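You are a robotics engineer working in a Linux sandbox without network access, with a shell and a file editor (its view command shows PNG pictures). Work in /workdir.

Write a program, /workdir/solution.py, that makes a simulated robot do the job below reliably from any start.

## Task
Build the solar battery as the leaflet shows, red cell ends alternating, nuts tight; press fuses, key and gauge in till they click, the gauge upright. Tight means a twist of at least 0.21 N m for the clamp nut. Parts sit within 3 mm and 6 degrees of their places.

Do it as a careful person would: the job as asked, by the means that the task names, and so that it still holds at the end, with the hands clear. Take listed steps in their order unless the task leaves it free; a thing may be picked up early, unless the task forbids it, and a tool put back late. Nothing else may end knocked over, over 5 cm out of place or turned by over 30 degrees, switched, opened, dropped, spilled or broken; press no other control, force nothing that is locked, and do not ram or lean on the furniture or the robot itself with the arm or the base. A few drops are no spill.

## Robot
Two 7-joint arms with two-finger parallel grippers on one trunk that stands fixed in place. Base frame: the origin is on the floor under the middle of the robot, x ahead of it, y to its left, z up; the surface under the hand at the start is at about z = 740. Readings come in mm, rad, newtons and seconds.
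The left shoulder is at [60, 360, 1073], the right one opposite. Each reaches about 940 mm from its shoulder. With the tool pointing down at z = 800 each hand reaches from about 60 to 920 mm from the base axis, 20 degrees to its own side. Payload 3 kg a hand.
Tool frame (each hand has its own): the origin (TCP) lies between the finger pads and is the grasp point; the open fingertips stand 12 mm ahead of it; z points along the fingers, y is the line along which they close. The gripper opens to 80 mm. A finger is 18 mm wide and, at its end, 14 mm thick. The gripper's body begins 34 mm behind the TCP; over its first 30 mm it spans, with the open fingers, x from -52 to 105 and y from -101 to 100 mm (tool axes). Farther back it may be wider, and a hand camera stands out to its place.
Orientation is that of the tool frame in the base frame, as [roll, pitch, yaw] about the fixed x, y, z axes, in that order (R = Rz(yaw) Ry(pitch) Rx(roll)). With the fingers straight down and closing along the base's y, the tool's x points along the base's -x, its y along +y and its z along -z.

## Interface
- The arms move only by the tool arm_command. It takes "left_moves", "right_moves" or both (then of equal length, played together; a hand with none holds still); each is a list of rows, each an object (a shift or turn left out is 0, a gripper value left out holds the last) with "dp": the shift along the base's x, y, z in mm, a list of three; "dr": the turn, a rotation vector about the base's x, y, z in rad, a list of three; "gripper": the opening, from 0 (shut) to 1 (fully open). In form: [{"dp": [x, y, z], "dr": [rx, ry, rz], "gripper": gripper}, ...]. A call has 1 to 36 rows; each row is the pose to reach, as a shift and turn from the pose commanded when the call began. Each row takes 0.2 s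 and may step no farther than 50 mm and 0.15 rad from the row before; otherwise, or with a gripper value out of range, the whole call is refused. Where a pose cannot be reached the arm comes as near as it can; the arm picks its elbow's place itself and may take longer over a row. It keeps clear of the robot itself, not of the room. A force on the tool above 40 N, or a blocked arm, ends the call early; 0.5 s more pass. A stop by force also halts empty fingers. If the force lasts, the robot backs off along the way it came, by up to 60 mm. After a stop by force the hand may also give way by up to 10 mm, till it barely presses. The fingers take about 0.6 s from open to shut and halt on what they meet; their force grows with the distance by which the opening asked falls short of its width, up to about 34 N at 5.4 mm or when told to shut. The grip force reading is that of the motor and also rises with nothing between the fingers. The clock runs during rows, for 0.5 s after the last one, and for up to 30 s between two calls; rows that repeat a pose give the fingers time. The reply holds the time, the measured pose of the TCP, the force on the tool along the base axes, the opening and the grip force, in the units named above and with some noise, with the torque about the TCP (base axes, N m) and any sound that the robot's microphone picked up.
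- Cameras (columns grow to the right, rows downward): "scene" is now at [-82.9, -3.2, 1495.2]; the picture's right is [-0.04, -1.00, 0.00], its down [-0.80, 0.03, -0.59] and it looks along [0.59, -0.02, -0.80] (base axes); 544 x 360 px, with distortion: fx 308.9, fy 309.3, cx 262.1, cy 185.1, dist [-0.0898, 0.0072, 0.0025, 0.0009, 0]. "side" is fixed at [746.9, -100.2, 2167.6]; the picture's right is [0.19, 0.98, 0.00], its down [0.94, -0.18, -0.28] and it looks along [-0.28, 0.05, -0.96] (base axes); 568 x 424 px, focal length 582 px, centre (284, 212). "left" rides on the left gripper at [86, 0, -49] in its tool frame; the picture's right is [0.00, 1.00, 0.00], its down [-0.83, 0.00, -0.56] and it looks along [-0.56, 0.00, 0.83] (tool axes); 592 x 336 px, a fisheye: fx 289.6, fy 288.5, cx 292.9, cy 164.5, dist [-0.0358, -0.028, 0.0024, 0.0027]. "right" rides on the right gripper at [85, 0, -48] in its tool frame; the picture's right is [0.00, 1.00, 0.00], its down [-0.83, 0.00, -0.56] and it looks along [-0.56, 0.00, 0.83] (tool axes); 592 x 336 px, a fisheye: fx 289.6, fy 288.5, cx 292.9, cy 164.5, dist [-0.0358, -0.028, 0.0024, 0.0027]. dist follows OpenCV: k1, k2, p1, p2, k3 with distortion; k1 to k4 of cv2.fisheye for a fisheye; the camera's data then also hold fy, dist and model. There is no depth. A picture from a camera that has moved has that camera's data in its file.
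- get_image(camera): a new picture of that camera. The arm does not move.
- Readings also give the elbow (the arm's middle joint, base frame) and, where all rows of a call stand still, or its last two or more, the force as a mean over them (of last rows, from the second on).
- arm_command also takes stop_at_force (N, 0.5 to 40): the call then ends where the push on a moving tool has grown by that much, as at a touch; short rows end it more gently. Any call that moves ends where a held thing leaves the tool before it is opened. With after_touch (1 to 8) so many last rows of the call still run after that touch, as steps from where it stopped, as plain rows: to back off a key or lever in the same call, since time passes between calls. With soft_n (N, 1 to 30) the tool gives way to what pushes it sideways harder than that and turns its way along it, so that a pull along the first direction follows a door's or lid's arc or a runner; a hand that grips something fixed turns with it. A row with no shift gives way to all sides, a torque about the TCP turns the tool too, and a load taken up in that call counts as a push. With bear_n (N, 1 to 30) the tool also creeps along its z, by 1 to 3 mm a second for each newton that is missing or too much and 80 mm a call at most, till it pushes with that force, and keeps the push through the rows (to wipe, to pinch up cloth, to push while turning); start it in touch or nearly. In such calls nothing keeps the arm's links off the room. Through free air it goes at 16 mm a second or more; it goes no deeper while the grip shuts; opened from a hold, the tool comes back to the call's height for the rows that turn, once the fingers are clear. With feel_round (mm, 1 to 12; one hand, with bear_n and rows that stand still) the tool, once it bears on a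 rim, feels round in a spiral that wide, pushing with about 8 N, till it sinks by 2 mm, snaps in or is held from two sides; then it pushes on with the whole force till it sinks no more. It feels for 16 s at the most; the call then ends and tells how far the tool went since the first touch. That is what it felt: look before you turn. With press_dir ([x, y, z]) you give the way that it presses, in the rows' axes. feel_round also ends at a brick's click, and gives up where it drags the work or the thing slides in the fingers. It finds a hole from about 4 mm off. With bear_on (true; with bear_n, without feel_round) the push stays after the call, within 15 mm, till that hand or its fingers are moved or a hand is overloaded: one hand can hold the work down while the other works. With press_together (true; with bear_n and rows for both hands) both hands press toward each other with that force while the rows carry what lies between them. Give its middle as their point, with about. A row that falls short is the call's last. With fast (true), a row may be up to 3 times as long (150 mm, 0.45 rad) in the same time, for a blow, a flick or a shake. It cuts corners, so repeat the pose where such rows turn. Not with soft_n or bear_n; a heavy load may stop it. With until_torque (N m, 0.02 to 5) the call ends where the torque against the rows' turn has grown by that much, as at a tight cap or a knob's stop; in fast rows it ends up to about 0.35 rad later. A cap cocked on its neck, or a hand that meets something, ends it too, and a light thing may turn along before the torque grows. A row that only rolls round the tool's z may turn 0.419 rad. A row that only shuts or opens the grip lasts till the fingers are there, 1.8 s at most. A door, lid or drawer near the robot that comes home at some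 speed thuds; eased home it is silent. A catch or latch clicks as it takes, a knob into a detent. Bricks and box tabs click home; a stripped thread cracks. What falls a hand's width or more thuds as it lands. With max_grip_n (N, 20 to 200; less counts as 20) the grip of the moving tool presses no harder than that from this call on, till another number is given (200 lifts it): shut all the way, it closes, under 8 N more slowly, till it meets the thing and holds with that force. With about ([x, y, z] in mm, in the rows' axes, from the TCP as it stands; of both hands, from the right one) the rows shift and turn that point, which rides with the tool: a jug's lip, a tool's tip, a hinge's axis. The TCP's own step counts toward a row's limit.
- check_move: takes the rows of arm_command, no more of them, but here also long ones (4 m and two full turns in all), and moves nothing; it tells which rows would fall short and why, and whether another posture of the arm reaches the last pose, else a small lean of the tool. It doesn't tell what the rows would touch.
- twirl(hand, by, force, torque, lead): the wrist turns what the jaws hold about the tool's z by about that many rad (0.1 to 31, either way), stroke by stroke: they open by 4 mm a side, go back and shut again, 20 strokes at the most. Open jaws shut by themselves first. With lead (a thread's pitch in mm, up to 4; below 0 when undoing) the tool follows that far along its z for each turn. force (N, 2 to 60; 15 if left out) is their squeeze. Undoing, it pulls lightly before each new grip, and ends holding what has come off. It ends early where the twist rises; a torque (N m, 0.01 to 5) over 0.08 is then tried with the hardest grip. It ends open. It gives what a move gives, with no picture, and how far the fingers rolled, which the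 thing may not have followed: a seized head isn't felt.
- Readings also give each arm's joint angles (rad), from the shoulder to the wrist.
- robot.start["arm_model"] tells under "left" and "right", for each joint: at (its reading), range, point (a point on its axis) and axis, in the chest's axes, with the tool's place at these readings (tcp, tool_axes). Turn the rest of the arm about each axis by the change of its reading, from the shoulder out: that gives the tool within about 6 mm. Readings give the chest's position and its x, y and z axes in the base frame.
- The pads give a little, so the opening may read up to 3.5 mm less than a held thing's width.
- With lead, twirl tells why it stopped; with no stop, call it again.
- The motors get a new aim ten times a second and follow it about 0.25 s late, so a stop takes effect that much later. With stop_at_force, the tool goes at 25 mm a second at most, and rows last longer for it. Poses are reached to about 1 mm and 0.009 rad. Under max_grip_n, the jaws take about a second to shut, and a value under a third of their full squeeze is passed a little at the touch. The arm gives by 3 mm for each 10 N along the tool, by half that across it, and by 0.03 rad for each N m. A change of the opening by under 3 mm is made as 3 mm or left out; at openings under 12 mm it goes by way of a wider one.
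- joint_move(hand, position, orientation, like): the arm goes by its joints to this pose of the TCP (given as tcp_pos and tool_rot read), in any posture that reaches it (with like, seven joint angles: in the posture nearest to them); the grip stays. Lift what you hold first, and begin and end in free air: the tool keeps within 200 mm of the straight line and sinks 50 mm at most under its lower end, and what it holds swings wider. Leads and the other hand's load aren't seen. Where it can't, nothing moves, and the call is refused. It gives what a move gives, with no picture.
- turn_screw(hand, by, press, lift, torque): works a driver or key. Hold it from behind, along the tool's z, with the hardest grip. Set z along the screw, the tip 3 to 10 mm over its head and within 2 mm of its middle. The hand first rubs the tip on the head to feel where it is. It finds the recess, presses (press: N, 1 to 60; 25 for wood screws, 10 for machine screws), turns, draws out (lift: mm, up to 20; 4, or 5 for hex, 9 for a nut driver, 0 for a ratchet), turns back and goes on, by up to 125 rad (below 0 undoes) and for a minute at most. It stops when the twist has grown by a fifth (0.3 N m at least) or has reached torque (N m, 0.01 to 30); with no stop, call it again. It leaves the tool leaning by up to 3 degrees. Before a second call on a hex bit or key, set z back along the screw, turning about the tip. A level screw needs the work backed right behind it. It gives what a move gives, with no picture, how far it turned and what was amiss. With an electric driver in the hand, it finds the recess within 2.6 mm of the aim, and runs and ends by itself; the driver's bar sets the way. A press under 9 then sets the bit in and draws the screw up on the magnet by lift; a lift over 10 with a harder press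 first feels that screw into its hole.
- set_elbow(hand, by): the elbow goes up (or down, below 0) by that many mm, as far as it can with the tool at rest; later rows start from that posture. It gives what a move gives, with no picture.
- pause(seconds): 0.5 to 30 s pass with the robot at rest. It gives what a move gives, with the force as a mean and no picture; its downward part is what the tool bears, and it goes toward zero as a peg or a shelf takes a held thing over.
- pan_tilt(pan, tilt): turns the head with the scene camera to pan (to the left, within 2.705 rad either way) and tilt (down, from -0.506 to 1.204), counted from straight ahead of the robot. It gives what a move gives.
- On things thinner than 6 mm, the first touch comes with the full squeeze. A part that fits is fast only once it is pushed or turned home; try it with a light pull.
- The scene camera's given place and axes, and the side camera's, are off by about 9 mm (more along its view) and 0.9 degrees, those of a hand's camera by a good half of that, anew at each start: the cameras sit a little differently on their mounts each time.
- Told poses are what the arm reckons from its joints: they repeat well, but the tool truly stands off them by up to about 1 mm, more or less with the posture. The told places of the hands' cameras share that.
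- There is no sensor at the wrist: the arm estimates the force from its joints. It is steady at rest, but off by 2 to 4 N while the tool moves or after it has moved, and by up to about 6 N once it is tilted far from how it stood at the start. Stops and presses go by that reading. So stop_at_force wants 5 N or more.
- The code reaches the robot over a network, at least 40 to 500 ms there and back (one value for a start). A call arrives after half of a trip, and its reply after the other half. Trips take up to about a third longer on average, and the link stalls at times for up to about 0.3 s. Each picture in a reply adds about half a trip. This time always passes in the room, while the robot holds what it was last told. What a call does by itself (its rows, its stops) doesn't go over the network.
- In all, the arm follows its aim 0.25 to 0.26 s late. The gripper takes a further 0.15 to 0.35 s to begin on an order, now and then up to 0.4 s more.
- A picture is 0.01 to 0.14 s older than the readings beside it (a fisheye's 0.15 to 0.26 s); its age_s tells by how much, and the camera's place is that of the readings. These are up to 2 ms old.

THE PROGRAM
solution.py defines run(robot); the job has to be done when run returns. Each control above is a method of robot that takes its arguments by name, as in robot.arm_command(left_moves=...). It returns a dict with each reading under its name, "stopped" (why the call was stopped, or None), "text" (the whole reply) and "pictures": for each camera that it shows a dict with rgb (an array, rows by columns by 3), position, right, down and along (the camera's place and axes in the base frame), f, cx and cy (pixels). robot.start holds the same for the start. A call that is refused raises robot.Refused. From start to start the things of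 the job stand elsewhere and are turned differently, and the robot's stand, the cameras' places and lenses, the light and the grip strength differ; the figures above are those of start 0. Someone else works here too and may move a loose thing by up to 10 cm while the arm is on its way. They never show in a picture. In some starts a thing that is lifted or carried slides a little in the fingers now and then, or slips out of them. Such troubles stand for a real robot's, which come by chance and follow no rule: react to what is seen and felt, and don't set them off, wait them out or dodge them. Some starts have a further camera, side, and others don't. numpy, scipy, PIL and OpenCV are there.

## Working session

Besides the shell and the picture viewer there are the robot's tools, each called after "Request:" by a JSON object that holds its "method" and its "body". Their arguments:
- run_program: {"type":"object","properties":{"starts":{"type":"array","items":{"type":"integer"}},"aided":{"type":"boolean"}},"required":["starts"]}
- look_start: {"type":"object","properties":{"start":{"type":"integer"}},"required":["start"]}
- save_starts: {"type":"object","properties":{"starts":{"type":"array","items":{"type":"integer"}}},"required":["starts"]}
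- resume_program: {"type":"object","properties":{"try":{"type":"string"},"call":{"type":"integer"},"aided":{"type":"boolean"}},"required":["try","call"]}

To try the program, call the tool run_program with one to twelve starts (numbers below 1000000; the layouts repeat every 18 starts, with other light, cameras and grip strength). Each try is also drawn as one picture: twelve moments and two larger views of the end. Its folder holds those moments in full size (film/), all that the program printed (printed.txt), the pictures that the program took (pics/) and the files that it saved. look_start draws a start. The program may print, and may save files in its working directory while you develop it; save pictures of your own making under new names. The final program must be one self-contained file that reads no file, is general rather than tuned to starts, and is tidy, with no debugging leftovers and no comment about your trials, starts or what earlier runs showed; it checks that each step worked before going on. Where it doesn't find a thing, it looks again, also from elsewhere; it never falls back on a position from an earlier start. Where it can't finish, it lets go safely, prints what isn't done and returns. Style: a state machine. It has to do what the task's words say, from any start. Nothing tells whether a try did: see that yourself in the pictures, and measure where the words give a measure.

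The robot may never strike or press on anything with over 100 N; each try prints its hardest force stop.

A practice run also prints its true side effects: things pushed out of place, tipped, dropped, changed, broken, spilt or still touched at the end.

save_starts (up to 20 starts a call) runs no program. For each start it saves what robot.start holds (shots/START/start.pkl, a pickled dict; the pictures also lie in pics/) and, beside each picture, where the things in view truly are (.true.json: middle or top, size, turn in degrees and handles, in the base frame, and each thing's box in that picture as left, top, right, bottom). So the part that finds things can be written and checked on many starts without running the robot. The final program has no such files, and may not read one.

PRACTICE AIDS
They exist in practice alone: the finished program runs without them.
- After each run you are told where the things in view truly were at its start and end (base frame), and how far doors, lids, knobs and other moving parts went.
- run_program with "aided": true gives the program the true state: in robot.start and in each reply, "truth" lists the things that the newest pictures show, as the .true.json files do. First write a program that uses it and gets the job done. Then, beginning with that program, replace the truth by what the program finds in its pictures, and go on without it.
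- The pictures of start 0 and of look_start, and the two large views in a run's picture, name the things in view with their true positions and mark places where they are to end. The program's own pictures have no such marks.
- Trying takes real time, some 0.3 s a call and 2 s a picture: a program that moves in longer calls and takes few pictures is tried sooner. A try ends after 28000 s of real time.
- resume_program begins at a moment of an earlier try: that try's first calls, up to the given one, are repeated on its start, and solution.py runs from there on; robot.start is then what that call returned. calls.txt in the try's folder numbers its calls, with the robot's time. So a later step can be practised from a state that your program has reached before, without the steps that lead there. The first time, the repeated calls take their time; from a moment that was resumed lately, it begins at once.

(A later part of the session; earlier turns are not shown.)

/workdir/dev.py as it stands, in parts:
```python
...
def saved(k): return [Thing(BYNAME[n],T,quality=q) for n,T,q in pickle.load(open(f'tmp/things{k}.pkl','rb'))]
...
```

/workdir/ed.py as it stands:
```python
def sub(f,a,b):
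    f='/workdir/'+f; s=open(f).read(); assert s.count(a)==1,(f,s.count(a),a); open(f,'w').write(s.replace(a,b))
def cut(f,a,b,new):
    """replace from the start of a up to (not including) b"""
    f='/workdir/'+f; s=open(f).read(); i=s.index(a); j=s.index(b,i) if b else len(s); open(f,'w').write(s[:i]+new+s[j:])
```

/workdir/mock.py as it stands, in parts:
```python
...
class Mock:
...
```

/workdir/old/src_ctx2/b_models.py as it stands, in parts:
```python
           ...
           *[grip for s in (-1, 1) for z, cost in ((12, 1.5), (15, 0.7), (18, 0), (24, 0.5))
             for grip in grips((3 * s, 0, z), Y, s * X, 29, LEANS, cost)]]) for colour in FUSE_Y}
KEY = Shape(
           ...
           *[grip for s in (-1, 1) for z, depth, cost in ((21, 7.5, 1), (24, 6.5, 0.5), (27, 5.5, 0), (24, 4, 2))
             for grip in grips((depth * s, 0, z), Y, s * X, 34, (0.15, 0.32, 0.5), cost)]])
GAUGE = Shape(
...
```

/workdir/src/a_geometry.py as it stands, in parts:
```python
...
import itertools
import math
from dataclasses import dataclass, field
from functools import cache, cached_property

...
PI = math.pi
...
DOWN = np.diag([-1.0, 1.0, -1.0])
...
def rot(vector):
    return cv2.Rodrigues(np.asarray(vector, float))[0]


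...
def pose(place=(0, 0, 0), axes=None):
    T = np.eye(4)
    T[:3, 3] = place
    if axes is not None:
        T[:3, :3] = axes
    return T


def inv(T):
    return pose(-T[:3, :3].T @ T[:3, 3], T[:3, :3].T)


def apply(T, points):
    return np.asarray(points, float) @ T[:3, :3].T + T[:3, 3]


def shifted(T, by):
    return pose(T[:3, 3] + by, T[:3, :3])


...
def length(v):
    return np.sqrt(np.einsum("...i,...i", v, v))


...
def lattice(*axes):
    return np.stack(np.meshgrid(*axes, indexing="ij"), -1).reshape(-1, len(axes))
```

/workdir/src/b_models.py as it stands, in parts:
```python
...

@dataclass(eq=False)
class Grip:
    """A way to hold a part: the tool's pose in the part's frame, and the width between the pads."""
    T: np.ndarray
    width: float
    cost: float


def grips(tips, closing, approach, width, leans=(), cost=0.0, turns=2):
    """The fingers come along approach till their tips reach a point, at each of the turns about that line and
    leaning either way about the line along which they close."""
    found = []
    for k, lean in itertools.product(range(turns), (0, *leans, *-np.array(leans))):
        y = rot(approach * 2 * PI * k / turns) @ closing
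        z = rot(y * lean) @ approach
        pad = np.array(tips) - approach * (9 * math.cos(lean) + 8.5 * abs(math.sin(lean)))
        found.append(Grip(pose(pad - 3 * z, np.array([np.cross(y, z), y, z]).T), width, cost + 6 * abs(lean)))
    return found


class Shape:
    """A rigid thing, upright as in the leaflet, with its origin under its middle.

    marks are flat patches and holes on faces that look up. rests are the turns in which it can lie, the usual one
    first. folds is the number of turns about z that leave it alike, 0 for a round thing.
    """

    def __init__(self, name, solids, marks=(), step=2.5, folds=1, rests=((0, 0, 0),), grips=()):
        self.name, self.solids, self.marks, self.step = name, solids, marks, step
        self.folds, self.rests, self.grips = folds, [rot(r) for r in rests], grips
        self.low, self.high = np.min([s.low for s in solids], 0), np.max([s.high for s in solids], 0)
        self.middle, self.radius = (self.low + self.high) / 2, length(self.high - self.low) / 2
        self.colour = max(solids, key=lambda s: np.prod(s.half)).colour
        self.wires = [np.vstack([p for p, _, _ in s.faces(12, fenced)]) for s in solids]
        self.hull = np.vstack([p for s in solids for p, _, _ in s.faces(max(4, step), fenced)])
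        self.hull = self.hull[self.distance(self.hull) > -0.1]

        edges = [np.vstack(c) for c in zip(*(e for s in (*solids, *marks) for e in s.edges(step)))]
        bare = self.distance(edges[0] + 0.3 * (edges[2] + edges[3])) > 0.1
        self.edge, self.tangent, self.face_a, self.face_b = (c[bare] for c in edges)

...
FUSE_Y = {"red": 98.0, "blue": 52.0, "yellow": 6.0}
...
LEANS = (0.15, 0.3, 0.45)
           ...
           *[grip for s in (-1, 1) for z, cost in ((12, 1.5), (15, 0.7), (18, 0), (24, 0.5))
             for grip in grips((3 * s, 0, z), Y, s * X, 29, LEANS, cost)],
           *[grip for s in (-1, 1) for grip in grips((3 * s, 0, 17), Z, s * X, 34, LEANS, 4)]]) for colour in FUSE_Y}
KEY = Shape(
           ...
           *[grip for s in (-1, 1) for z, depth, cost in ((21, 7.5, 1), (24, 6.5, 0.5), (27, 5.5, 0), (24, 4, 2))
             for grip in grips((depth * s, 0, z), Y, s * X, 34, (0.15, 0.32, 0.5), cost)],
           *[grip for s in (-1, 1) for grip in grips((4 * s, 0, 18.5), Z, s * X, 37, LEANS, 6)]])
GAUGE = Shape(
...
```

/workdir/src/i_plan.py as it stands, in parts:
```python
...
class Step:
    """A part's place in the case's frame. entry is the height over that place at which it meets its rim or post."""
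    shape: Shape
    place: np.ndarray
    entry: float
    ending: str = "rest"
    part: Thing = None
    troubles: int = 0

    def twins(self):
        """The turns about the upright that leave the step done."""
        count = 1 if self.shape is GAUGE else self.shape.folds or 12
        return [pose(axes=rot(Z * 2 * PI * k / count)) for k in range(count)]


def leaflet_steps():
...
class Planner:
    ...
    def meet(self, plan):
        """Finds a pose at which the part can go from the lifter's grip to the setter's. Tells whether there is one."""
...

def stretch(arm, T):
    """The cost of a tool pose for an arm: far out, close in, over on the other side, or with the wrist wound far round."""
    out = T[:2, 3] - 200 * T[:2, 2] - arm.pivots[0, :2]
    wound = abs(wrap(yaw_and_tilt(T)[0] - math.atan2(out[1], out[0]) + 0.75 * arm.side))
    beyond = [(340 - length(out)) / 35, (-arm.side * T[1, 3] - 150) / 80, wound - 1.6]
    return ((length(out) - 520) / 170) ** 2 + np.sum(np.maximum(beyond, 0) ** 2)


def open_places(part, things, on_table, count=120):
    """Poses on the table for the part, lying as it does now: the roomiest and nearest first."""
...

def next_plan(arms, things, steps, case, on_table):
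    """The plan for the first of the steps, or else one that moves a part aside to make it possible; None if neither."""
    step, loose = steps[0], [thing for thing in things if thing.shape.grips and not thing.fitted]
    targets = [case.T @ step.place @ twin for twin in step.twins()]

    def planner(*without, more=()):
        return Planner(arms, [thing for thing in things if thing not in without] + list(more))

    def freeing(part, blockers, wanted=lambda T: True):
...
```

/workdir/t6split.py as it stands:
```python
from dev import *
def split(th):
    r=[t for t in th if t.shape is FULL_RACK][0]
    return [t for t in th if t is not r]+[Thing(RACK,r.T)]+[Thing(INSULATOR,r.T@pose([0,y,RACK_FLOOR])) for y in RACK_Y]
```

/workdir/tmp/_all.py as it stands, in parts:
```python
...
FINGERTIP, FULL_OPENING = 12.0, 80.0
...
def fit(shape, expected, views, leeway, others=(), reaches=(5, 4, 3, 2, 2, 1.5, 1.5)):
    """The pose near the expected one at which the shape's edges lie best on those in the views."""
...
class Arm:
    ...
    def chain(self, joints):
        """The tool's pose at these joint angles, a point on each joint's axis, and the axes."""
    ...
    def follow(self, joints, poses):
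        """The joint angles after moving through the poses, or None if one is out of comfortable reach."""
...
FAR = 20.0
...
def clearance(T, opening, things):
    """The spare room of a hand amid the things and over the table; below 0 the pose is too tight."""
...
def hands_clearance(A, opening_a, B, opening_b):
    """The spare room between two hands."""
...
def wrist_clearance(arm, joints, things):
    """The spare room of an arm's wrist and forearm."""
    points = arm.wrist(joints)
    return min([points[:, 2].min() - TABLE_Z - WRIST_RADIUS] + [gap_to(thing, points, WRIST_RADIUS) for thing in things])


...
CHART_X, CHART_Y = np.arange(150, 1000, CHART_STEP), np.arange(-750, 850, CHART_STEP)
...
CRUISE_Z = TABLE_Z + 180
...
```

```bash
cd /workdir && cp -r src old/src_ctx4a && python3 - <<'E'
from ed import *
# ---- models: grips know their way of approach
cut('src/b_models.py','@dataclass(eq=False)\nclass Grip:','class Shape:','''@dataclass(eq=False)
class Grip:
    """A way to hold a part: the tool's pose in the part's frame, and the width between the pads.

    hanging is the part's turn when the fingers come straight down on it. A rough grip may turn the part as it shuts.
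    """
    T: np.ndarray
    width: float
    cost: float
    hanging: np.ndarray
    rough: bool = False

    @property
    def approach(self):
        return -self.hanging[2]


def grips(tips, closing, approach, width, leans=(), cost=0.0, turns=2):
    """The fingers come along approach till their tips reach a point, at each of the turns about that line and
    leaning either way about the line along which they close."""
    found = []
    for k, lean in itertools.product(range(turns), (0, *leans, *-np.array(leans))):
        y = rot(approach * 2 * PI * k / turns) @ closing
        z = rot(y * lean) @ approach
        pad = np.array(tips) - approach * (9 * math.cos(lean) + 8.5 * abs(math.sin(lean)))
        found.append(Grip(pose(pad - 3 * z, np.array([np.cross(y, z), y, z]).T), width, cost + 6 * abs(lean),
                          DOWN @ [np.cross(y, approach), y, approach]))
    return found


''')
sub('src/b_models.py','''             for grip in grips((3 * s, 0, z), Y, s * X, 29, LEANS, cost)],
           *[grip for s in (-1, 1) for grip in grips((3 * s, 0, 17), Z, s * X, 34, LEANS, 4)]]) for colour in FUSE_Y}''','''             for grip in grips((3 * s, 0, z), Y, s * X, 29, LEANS, cost)]]) for colour in FUSE_Y}''')
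sub('src/b_models.py','''(0.15, 0.32, 0.5), cost)],
           *[grip for s in (-1, 1) for grip in grips((4 * s, 0, 18.5), Z, s * X, 37, LEANS, 6)]])''','''(0.15, 0.32, 0.5), cost)]])''')
sub('src/a_geometry.py','import math\n','import math\nfrom collections import Counter\n')
sub('src/a_geometry.py','dataclass, field\n','dataclass, field, replace\n')

# ---- planner
cut('src/i_plan.py','@dataclass\nclass Plan:','def stretch(','''@dataclass
class Hold:
    """An arm with its grip on a part. meeting is the part's pose when this hand takes it from the other one."""
    arm: Arm
    grip: Grip
    cost: float
    meeting: np.ndarray = None


@dataclass
class Plan:
    """The holds through which a part goes, one after the other, on its way to the target."""
    part: Thing
    holds: list
    target: np.ndarray

    @property
    def cost(self):
        return sum(hold.cost for hold in self.holds) + HANDOVER_COST * (len(self.holds) - 1)


LEAST_PLAY, HANDOVER_COST, SETBACK_COST, HANDOVER_Z, HOVER = 2.5, 12.0, 8.0, 1075.0, 110.0


class Planner:
    """Chooses the arms and grips for taking a part to a target. things are all that stands about, but for the part.

    setbacks counts how often each grip has failed.
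    """

    def __init__(self, arms, things, setbacks):
        self.arms, self.things, self.setbacks, self.known = arms, things, setbacks, {}

    def crowding(self, T, width):
        """The cost of letting the hand down to a pose; infinite if it doesn't fit."""
        key = (*np.round(T[:3].ravel(), 2) + 0.0, width)
        if key not in self.known:
            room = FAR if T[2, 2] < -0.8 else -FAR
            for up in (0, 60):
                if room >= 0:
                    room = min(room, clearance(shifted(T, Z * up), width + 2 * LEAST_PLAY, self.things))
            self.known[key] = max(0.0, 6 - room) ** 2 / 5 if room >= 0 else math.inf
        return self.known[key]

    def reaches(self, arm, T):
        """Whether the arm gets down to a pose from over it."""
        key = (*np.round(T[:3].ravel(), 2) + 0.0, arm)
        if key not in self.known:
            rise = max(HOVER, CRUISE_Z + 30 - T[2, 3])
            course = arm.course(*arm.ready, shifted(T, Z * rise)) if stretch(arm, T) < 12 else None
            joints = arm.follow(course[1], [shifted(T, Z * rise / 2), T]) if course else None
            self.known[key] = joints is not None and wrist_clearance(arm, joints, self.things) >= 0
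        return self.known[key]

    def holds(self, T, grips):
        """The holds that have room at a part in this pose, the cheapest first."""
        options = [(self.crowding(T @ grip.T, grip.width), grip) for grip in grips]
        return sorted((Hold(arm, grip, cost + grip.cost / 2 + SETBACK_COST * self.setbacks[grip] + stretch(arm, T @ grip.T))
                       for cost, grip in options if cost < math.inf for arm in self.arms), key=lambda hold: hold.cost)

    def lifts(self, part):
        """The holds in reach that lift the part: first its own grips, then rough ones."""
        for rough in (False, True):
            holds = self.holds(part.T, pinches(part) if rough else part.shape.grips)
            yield list(itertools.islice((hold for hold in holds if self.reaches(hold.arm, part.T @ hold.grip.T)), 12))

    def liftable(self, part):
        return any(self.lifts(part))

    def plan(self, part, targets):
        """The cheapest plan that is in reach, or None."""
        lifts, plans = self.holds(part.T, part.shape.grips), []
        for target in targets:
            for first, last in itertools.product(lifts, self.holds(target, part.shape.grips)):
                if first.arm is last.arm and first.grip is last.grip:
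                    plans.append(Plan(part, [replace(first, cost=first.cost + last.cost)], target))
                elif first.arm is not last.arm and crosswise(first.grip, last.grip):
                    plans.append(Plan(part, [first, last], target))
        return next(filter(self.works, sorted(plans, key=lambda plan: plan.cost)), None)

    def works(self, plan):
        """Tells whether the arms can follow the plan, and fills in where they meet."""
        first, last = plan.holds[0], plan.holds[-1]
        if not (self.reaches(first.arm, plan.part.T @ first.grip.T) and self.reaches(last.arm, plan.target @ last.grip.T)):
            return False
        for giver, taker in zip(plan.holds, plan.holds[1:]):
            key = (giver.arm, giver.grip, taker.grip)
            if key not in self.known:
                self.known[key] = self.meeting(giver, taker) if can_pass(giver.grip, taker.grip) else None
            taker.meeting = self.known[key]
            if taker.meeting is None:
                return False
        return True

    def meeting(self, giver, taker):
        """A pose of the part in which the giver holds it from the side and the taker comes from above, or None."""
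        hanging = pose(axes=taker.grip.hanging)
        side = hanging @ giver.grip.T
        for x, bearing in itertools.product((430, 500, 370), (1.2, 0.8, 1.57, 0.4)):
            turn = -giver.arm.side * bearing - math.atan2(side[1, 2], side[0, 2])
            T = pose([x, 0, HANDOVER_Z - side[2, 3]], rot(Z * turn)) @ hanging
            if giver.arm.course(*giver.arm.ready, T @ giver.grip.T) and self.reaches(taker.arm, T @ taker.grip.T):
                return T
        return None

    def aside(self, part, on_table, wanted=lambda T: True):
        """A plan that takes the part to an open place on the table that is wanted there, or None."""
        for lifts in self.lifts(part):
            for T in open_places(part, self.things, on_table) if lifts else ():
                holds = [replace(hold, cost=hold.cost + stretch(hold.arm, T @ hold.grip.T) + crowding) for hold in lifts
                         if (crowding := self.crowding(T @ hold.grip.T, hold.grip.width)) < math.inf]
                plans = [Plan(part, [hold], T) for hold in sorted(holds, key=lambda hold: hold.cost)]
                if (plan := next(filter(self.works, plans), None)) and wanted(T):
                    return plan
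        return None


def crosswise(first, second):
    return abs(first.approach @ second.approach) < 0.1


@cache
def can_pass(first, second):
    """Whether a second hand can come down on a part that a first one holds, and the first one draw back."""
    ways = itertools.chain(
        ((first.T, first.width, shifted(second.T, -second.approach * up), second.width + 8) for up in (0, 15, 35)),
        ((first.T @ pose(-Z * back), first.width + 8, second.T, second.width) for back in (0, 15, 35)))
    return all(hands_clearance(*way) >= 0 for way in ways)


def pinches(part):
    """Rough grips from above across the part's outline, whichever way it lies."""
    points = apply(part.T, part.shape.hull)
    level = max(points[:, 2].min() + 1.5, points[:, 2].max() - 19)
    points, found = points[points[:, 2] > level - 1] - part.middle, []
    for turn, offset in itertools.product(np.arange(12) * PI / 12, (0, -4, 4)):
        across, closing, _ = rot(Z * turn).T
        spanned = points[np.abs(points @ across - offset) < 10] @ closing
        if len(spanned) and (width := np.ptp(spanned)) < FULL_OPENING - 12:
            tips = [*(part.middle + across * offset + closing * (spanned.min() + width / 2))[:2], level]
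            found += [replace(grip, T=inv(part.T) @ grip.T, hanging=grip.hanging @ part.T[:3, :3], rough=True)
                      for grip in grips(tips, closing, -Z, width, LEANS, width / 2 + abs(offset))]
    return found


''')
sub('src/i_plan.py','def next_plan(arms, things, steps, case, on_table):','def next_plan(arms, things, steps, case, on_table):')
sub('src/i_plan.py','not in without] + list(more))','not in without] + list(more), step.setbacks)')
sub('src/i_plan.py','    troubles: int = 0\n','    troubles: int = 0\n    setbacks: Counter = field(default_factory=Counter)\n')
E
export OMP_NUM_THREADS=1 OPENBLAS_NUM_THREADS=1; cat > t6.py <<'E'
from t6split import *
from mock import Mock
def gd(g): return f"w{g.width:.0f} p{g.T[:3,3].round(0)} z{g.T[:3,2].round(2)}"+' rough'*g.rough
verbose=len(sys.argv)==2
g=lattice(CHART_X,CHART_Y); on_table=(g[:,0]>240)&(g[:,0]<950)&(g[:,1]>-600)&(g[:,1]<700)
for k in map(int,sys.argv[1:]):
    th=split(saved(k)); m=Mock(k,globals()); arms=[Arm(m,'right'),Arm(m,'left')]; case=th[0]; out=''; steps=leaflet_steps(); T0=time.time(); moves=0
    while steps:
        st=steps[0]; parts=[t for t in th if t.shape is st.shape and not t.fitted]; t0=time.time()
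        if not parts: out+=' [%s missing]'%st.shape.name; steps.pop(0); continue
        p=next_plan(arms,th,steps,case,on_table) if moves<5 else None
        if p is None:
            P=Planner(arms,[t for t in th if t is not parts[0]],Counter())
            out+=f' [NO PLAN {st.shape.name} lifts {len(P.holds(parts[0].T,st.shape.grips))//2} {len(P.holds(parts[0].T,pinches(parts[0])))//2} at {parts[0].middle}]'; part=parts[0]; part.T=case.T@st.place
        else:
            part=p.part; final=length(p.target[:3,3]-(case.T@st.place)[:3,3])<1
            out+=' '+p.holds[0].arm.name[0]+'>'*(len(p.holds)-1)+('' if final else f'({part.shape.name}{"~"*p.holds[0].grip.rough})')
            if verbose or p.holds[0].grip.rough: print(part.shape.name,p.holds[0].arm.name,' > '.join(gd(h.grip) for h in p.holds),'cost %.1f'%p.cost,round(time.time()-t0,1),'' if final else ('ASIDE',part.middle,p.target[:3,3]))
            part.T=p.target
            if not final: moves+=1; continue
        part.fitted=True; steps.pop(0); moves=0
    print(k,out,round(time.time()-T0),flush=True)
E
(python3 t6.py 6 11 14 0 1 > tmp/o1.txt 2>&1 &); python3 t6.py 2 3 4 5 8 16; sleep 10; cat tmp/o1.txt
```

```text
2  [red fuse missing] r(blue fuse) r> r> r> r r r l l l l r r r r r r r l l 14
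3  r> r> l> r> r l l l l l l l r r r l l l r r 14
pressure plate left w66 p[-1. -1. 16.] z[ 0.19  0.39 -0.9 ] rough cost 20.0 1.0 ('ASIDE', array([449.9 , 138.32, 745.78]), array([360.  ,  60.  , 740.01]))
4  r> r> l> l(key) r> r l l l l l l l l r l r l l(pressure plate~) l l r 18
5  r> r> l> r> r l l l(insulating plate) l l l l r l r r l l l l r 15
8  r> r> r> r> l l l l l l l l l r r l l l l r 14
16  r> r> l> r> r l l l l l l l r r r r r l r(nut) l r 13
key right w41 p[-5. -0. 18.] z[0.95 0.15 0.28] rough cost 12.4 2.0 ('ASIDE', array([ 619.17, -150.19,  750.47]), array([ 302.12, -140.83,  756.41]))
pressure plate left w66 p[-0. -0. 15.] z[ 0.06  0.14 -0.99] rough cost 17.2 1.0 ('ASIDE', array([388.73,  40.39, 746.02]), array([320.  ,  20.  , 740.08]))
6  r> r> r> r(key~) l> l l l l l l l r r r r(link) r r r l(pressure plate~) r r l 20
yellow fuse right w41 p[-11.   1.  18.] z[ 0.96 -0.28 -0.1 ] rough cost 11.9 3.1 ('ASIDE', array([508.23, -25.82, 744.4 ]), array([ 647.38, -144.69,  744.5 ]))
pressure plate right w61 p[ 0.  5. 16.] z[-0.13 -0.42 -0.9 ] rough cost 24.9 0.7 ('ASIDE', array([341.85, 126.61, 746.03]), array([ 660.  , -260.  ,  740.03]))
11  r> r> r(yellow fuse~) r> l> r(pressure plate~) l l l l l l l r l l l l l r r r 14
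blue fuse left w36 p[-11.  -3.  17.] z[0.96 0.13 0.27] rough cost 10.6 2.8 ('ASIDE', array([594.36, -76.55, 744.54]), array([ 363.27, -116.99,  744.5 ]))
key right w39 p[-6. -4. 21.] z[ 0.98 -0.09  0.2 ] rough cost 12.2 1.6 ('ASIDE', array([ 798.42, -207.94,  750.48]), array([ 757.71, -242.58,  756.41]))
14  r> l(blue fuse~) l> l> r(key~) r> r l l l l l l l l r r l r l l r 17
pressure plate left w60 p[-0. -1. 16.] z[ 0.1   0.42 -0.9 ] rough cost 18.4 0.9 ('ASIDE', array([343.05,  13.53, 746.19]), array([640.  , 380.  , 740.01]))
link right w41 p[-0. -6. 13.] z[ 0. -0. -1.] rough cost 18.5 1.6 ('ASIDE', array([606.3 ,  -8.08, 749.42]), array([540., 240., 740.]))
0  r> r> r> l(pressure plate~) r> l r l l(insulating plate) l l r l r r r r(link~) l r r l r r 17
1  r> r> r> r> r l l l l l l r r r r l r l l r 13
```

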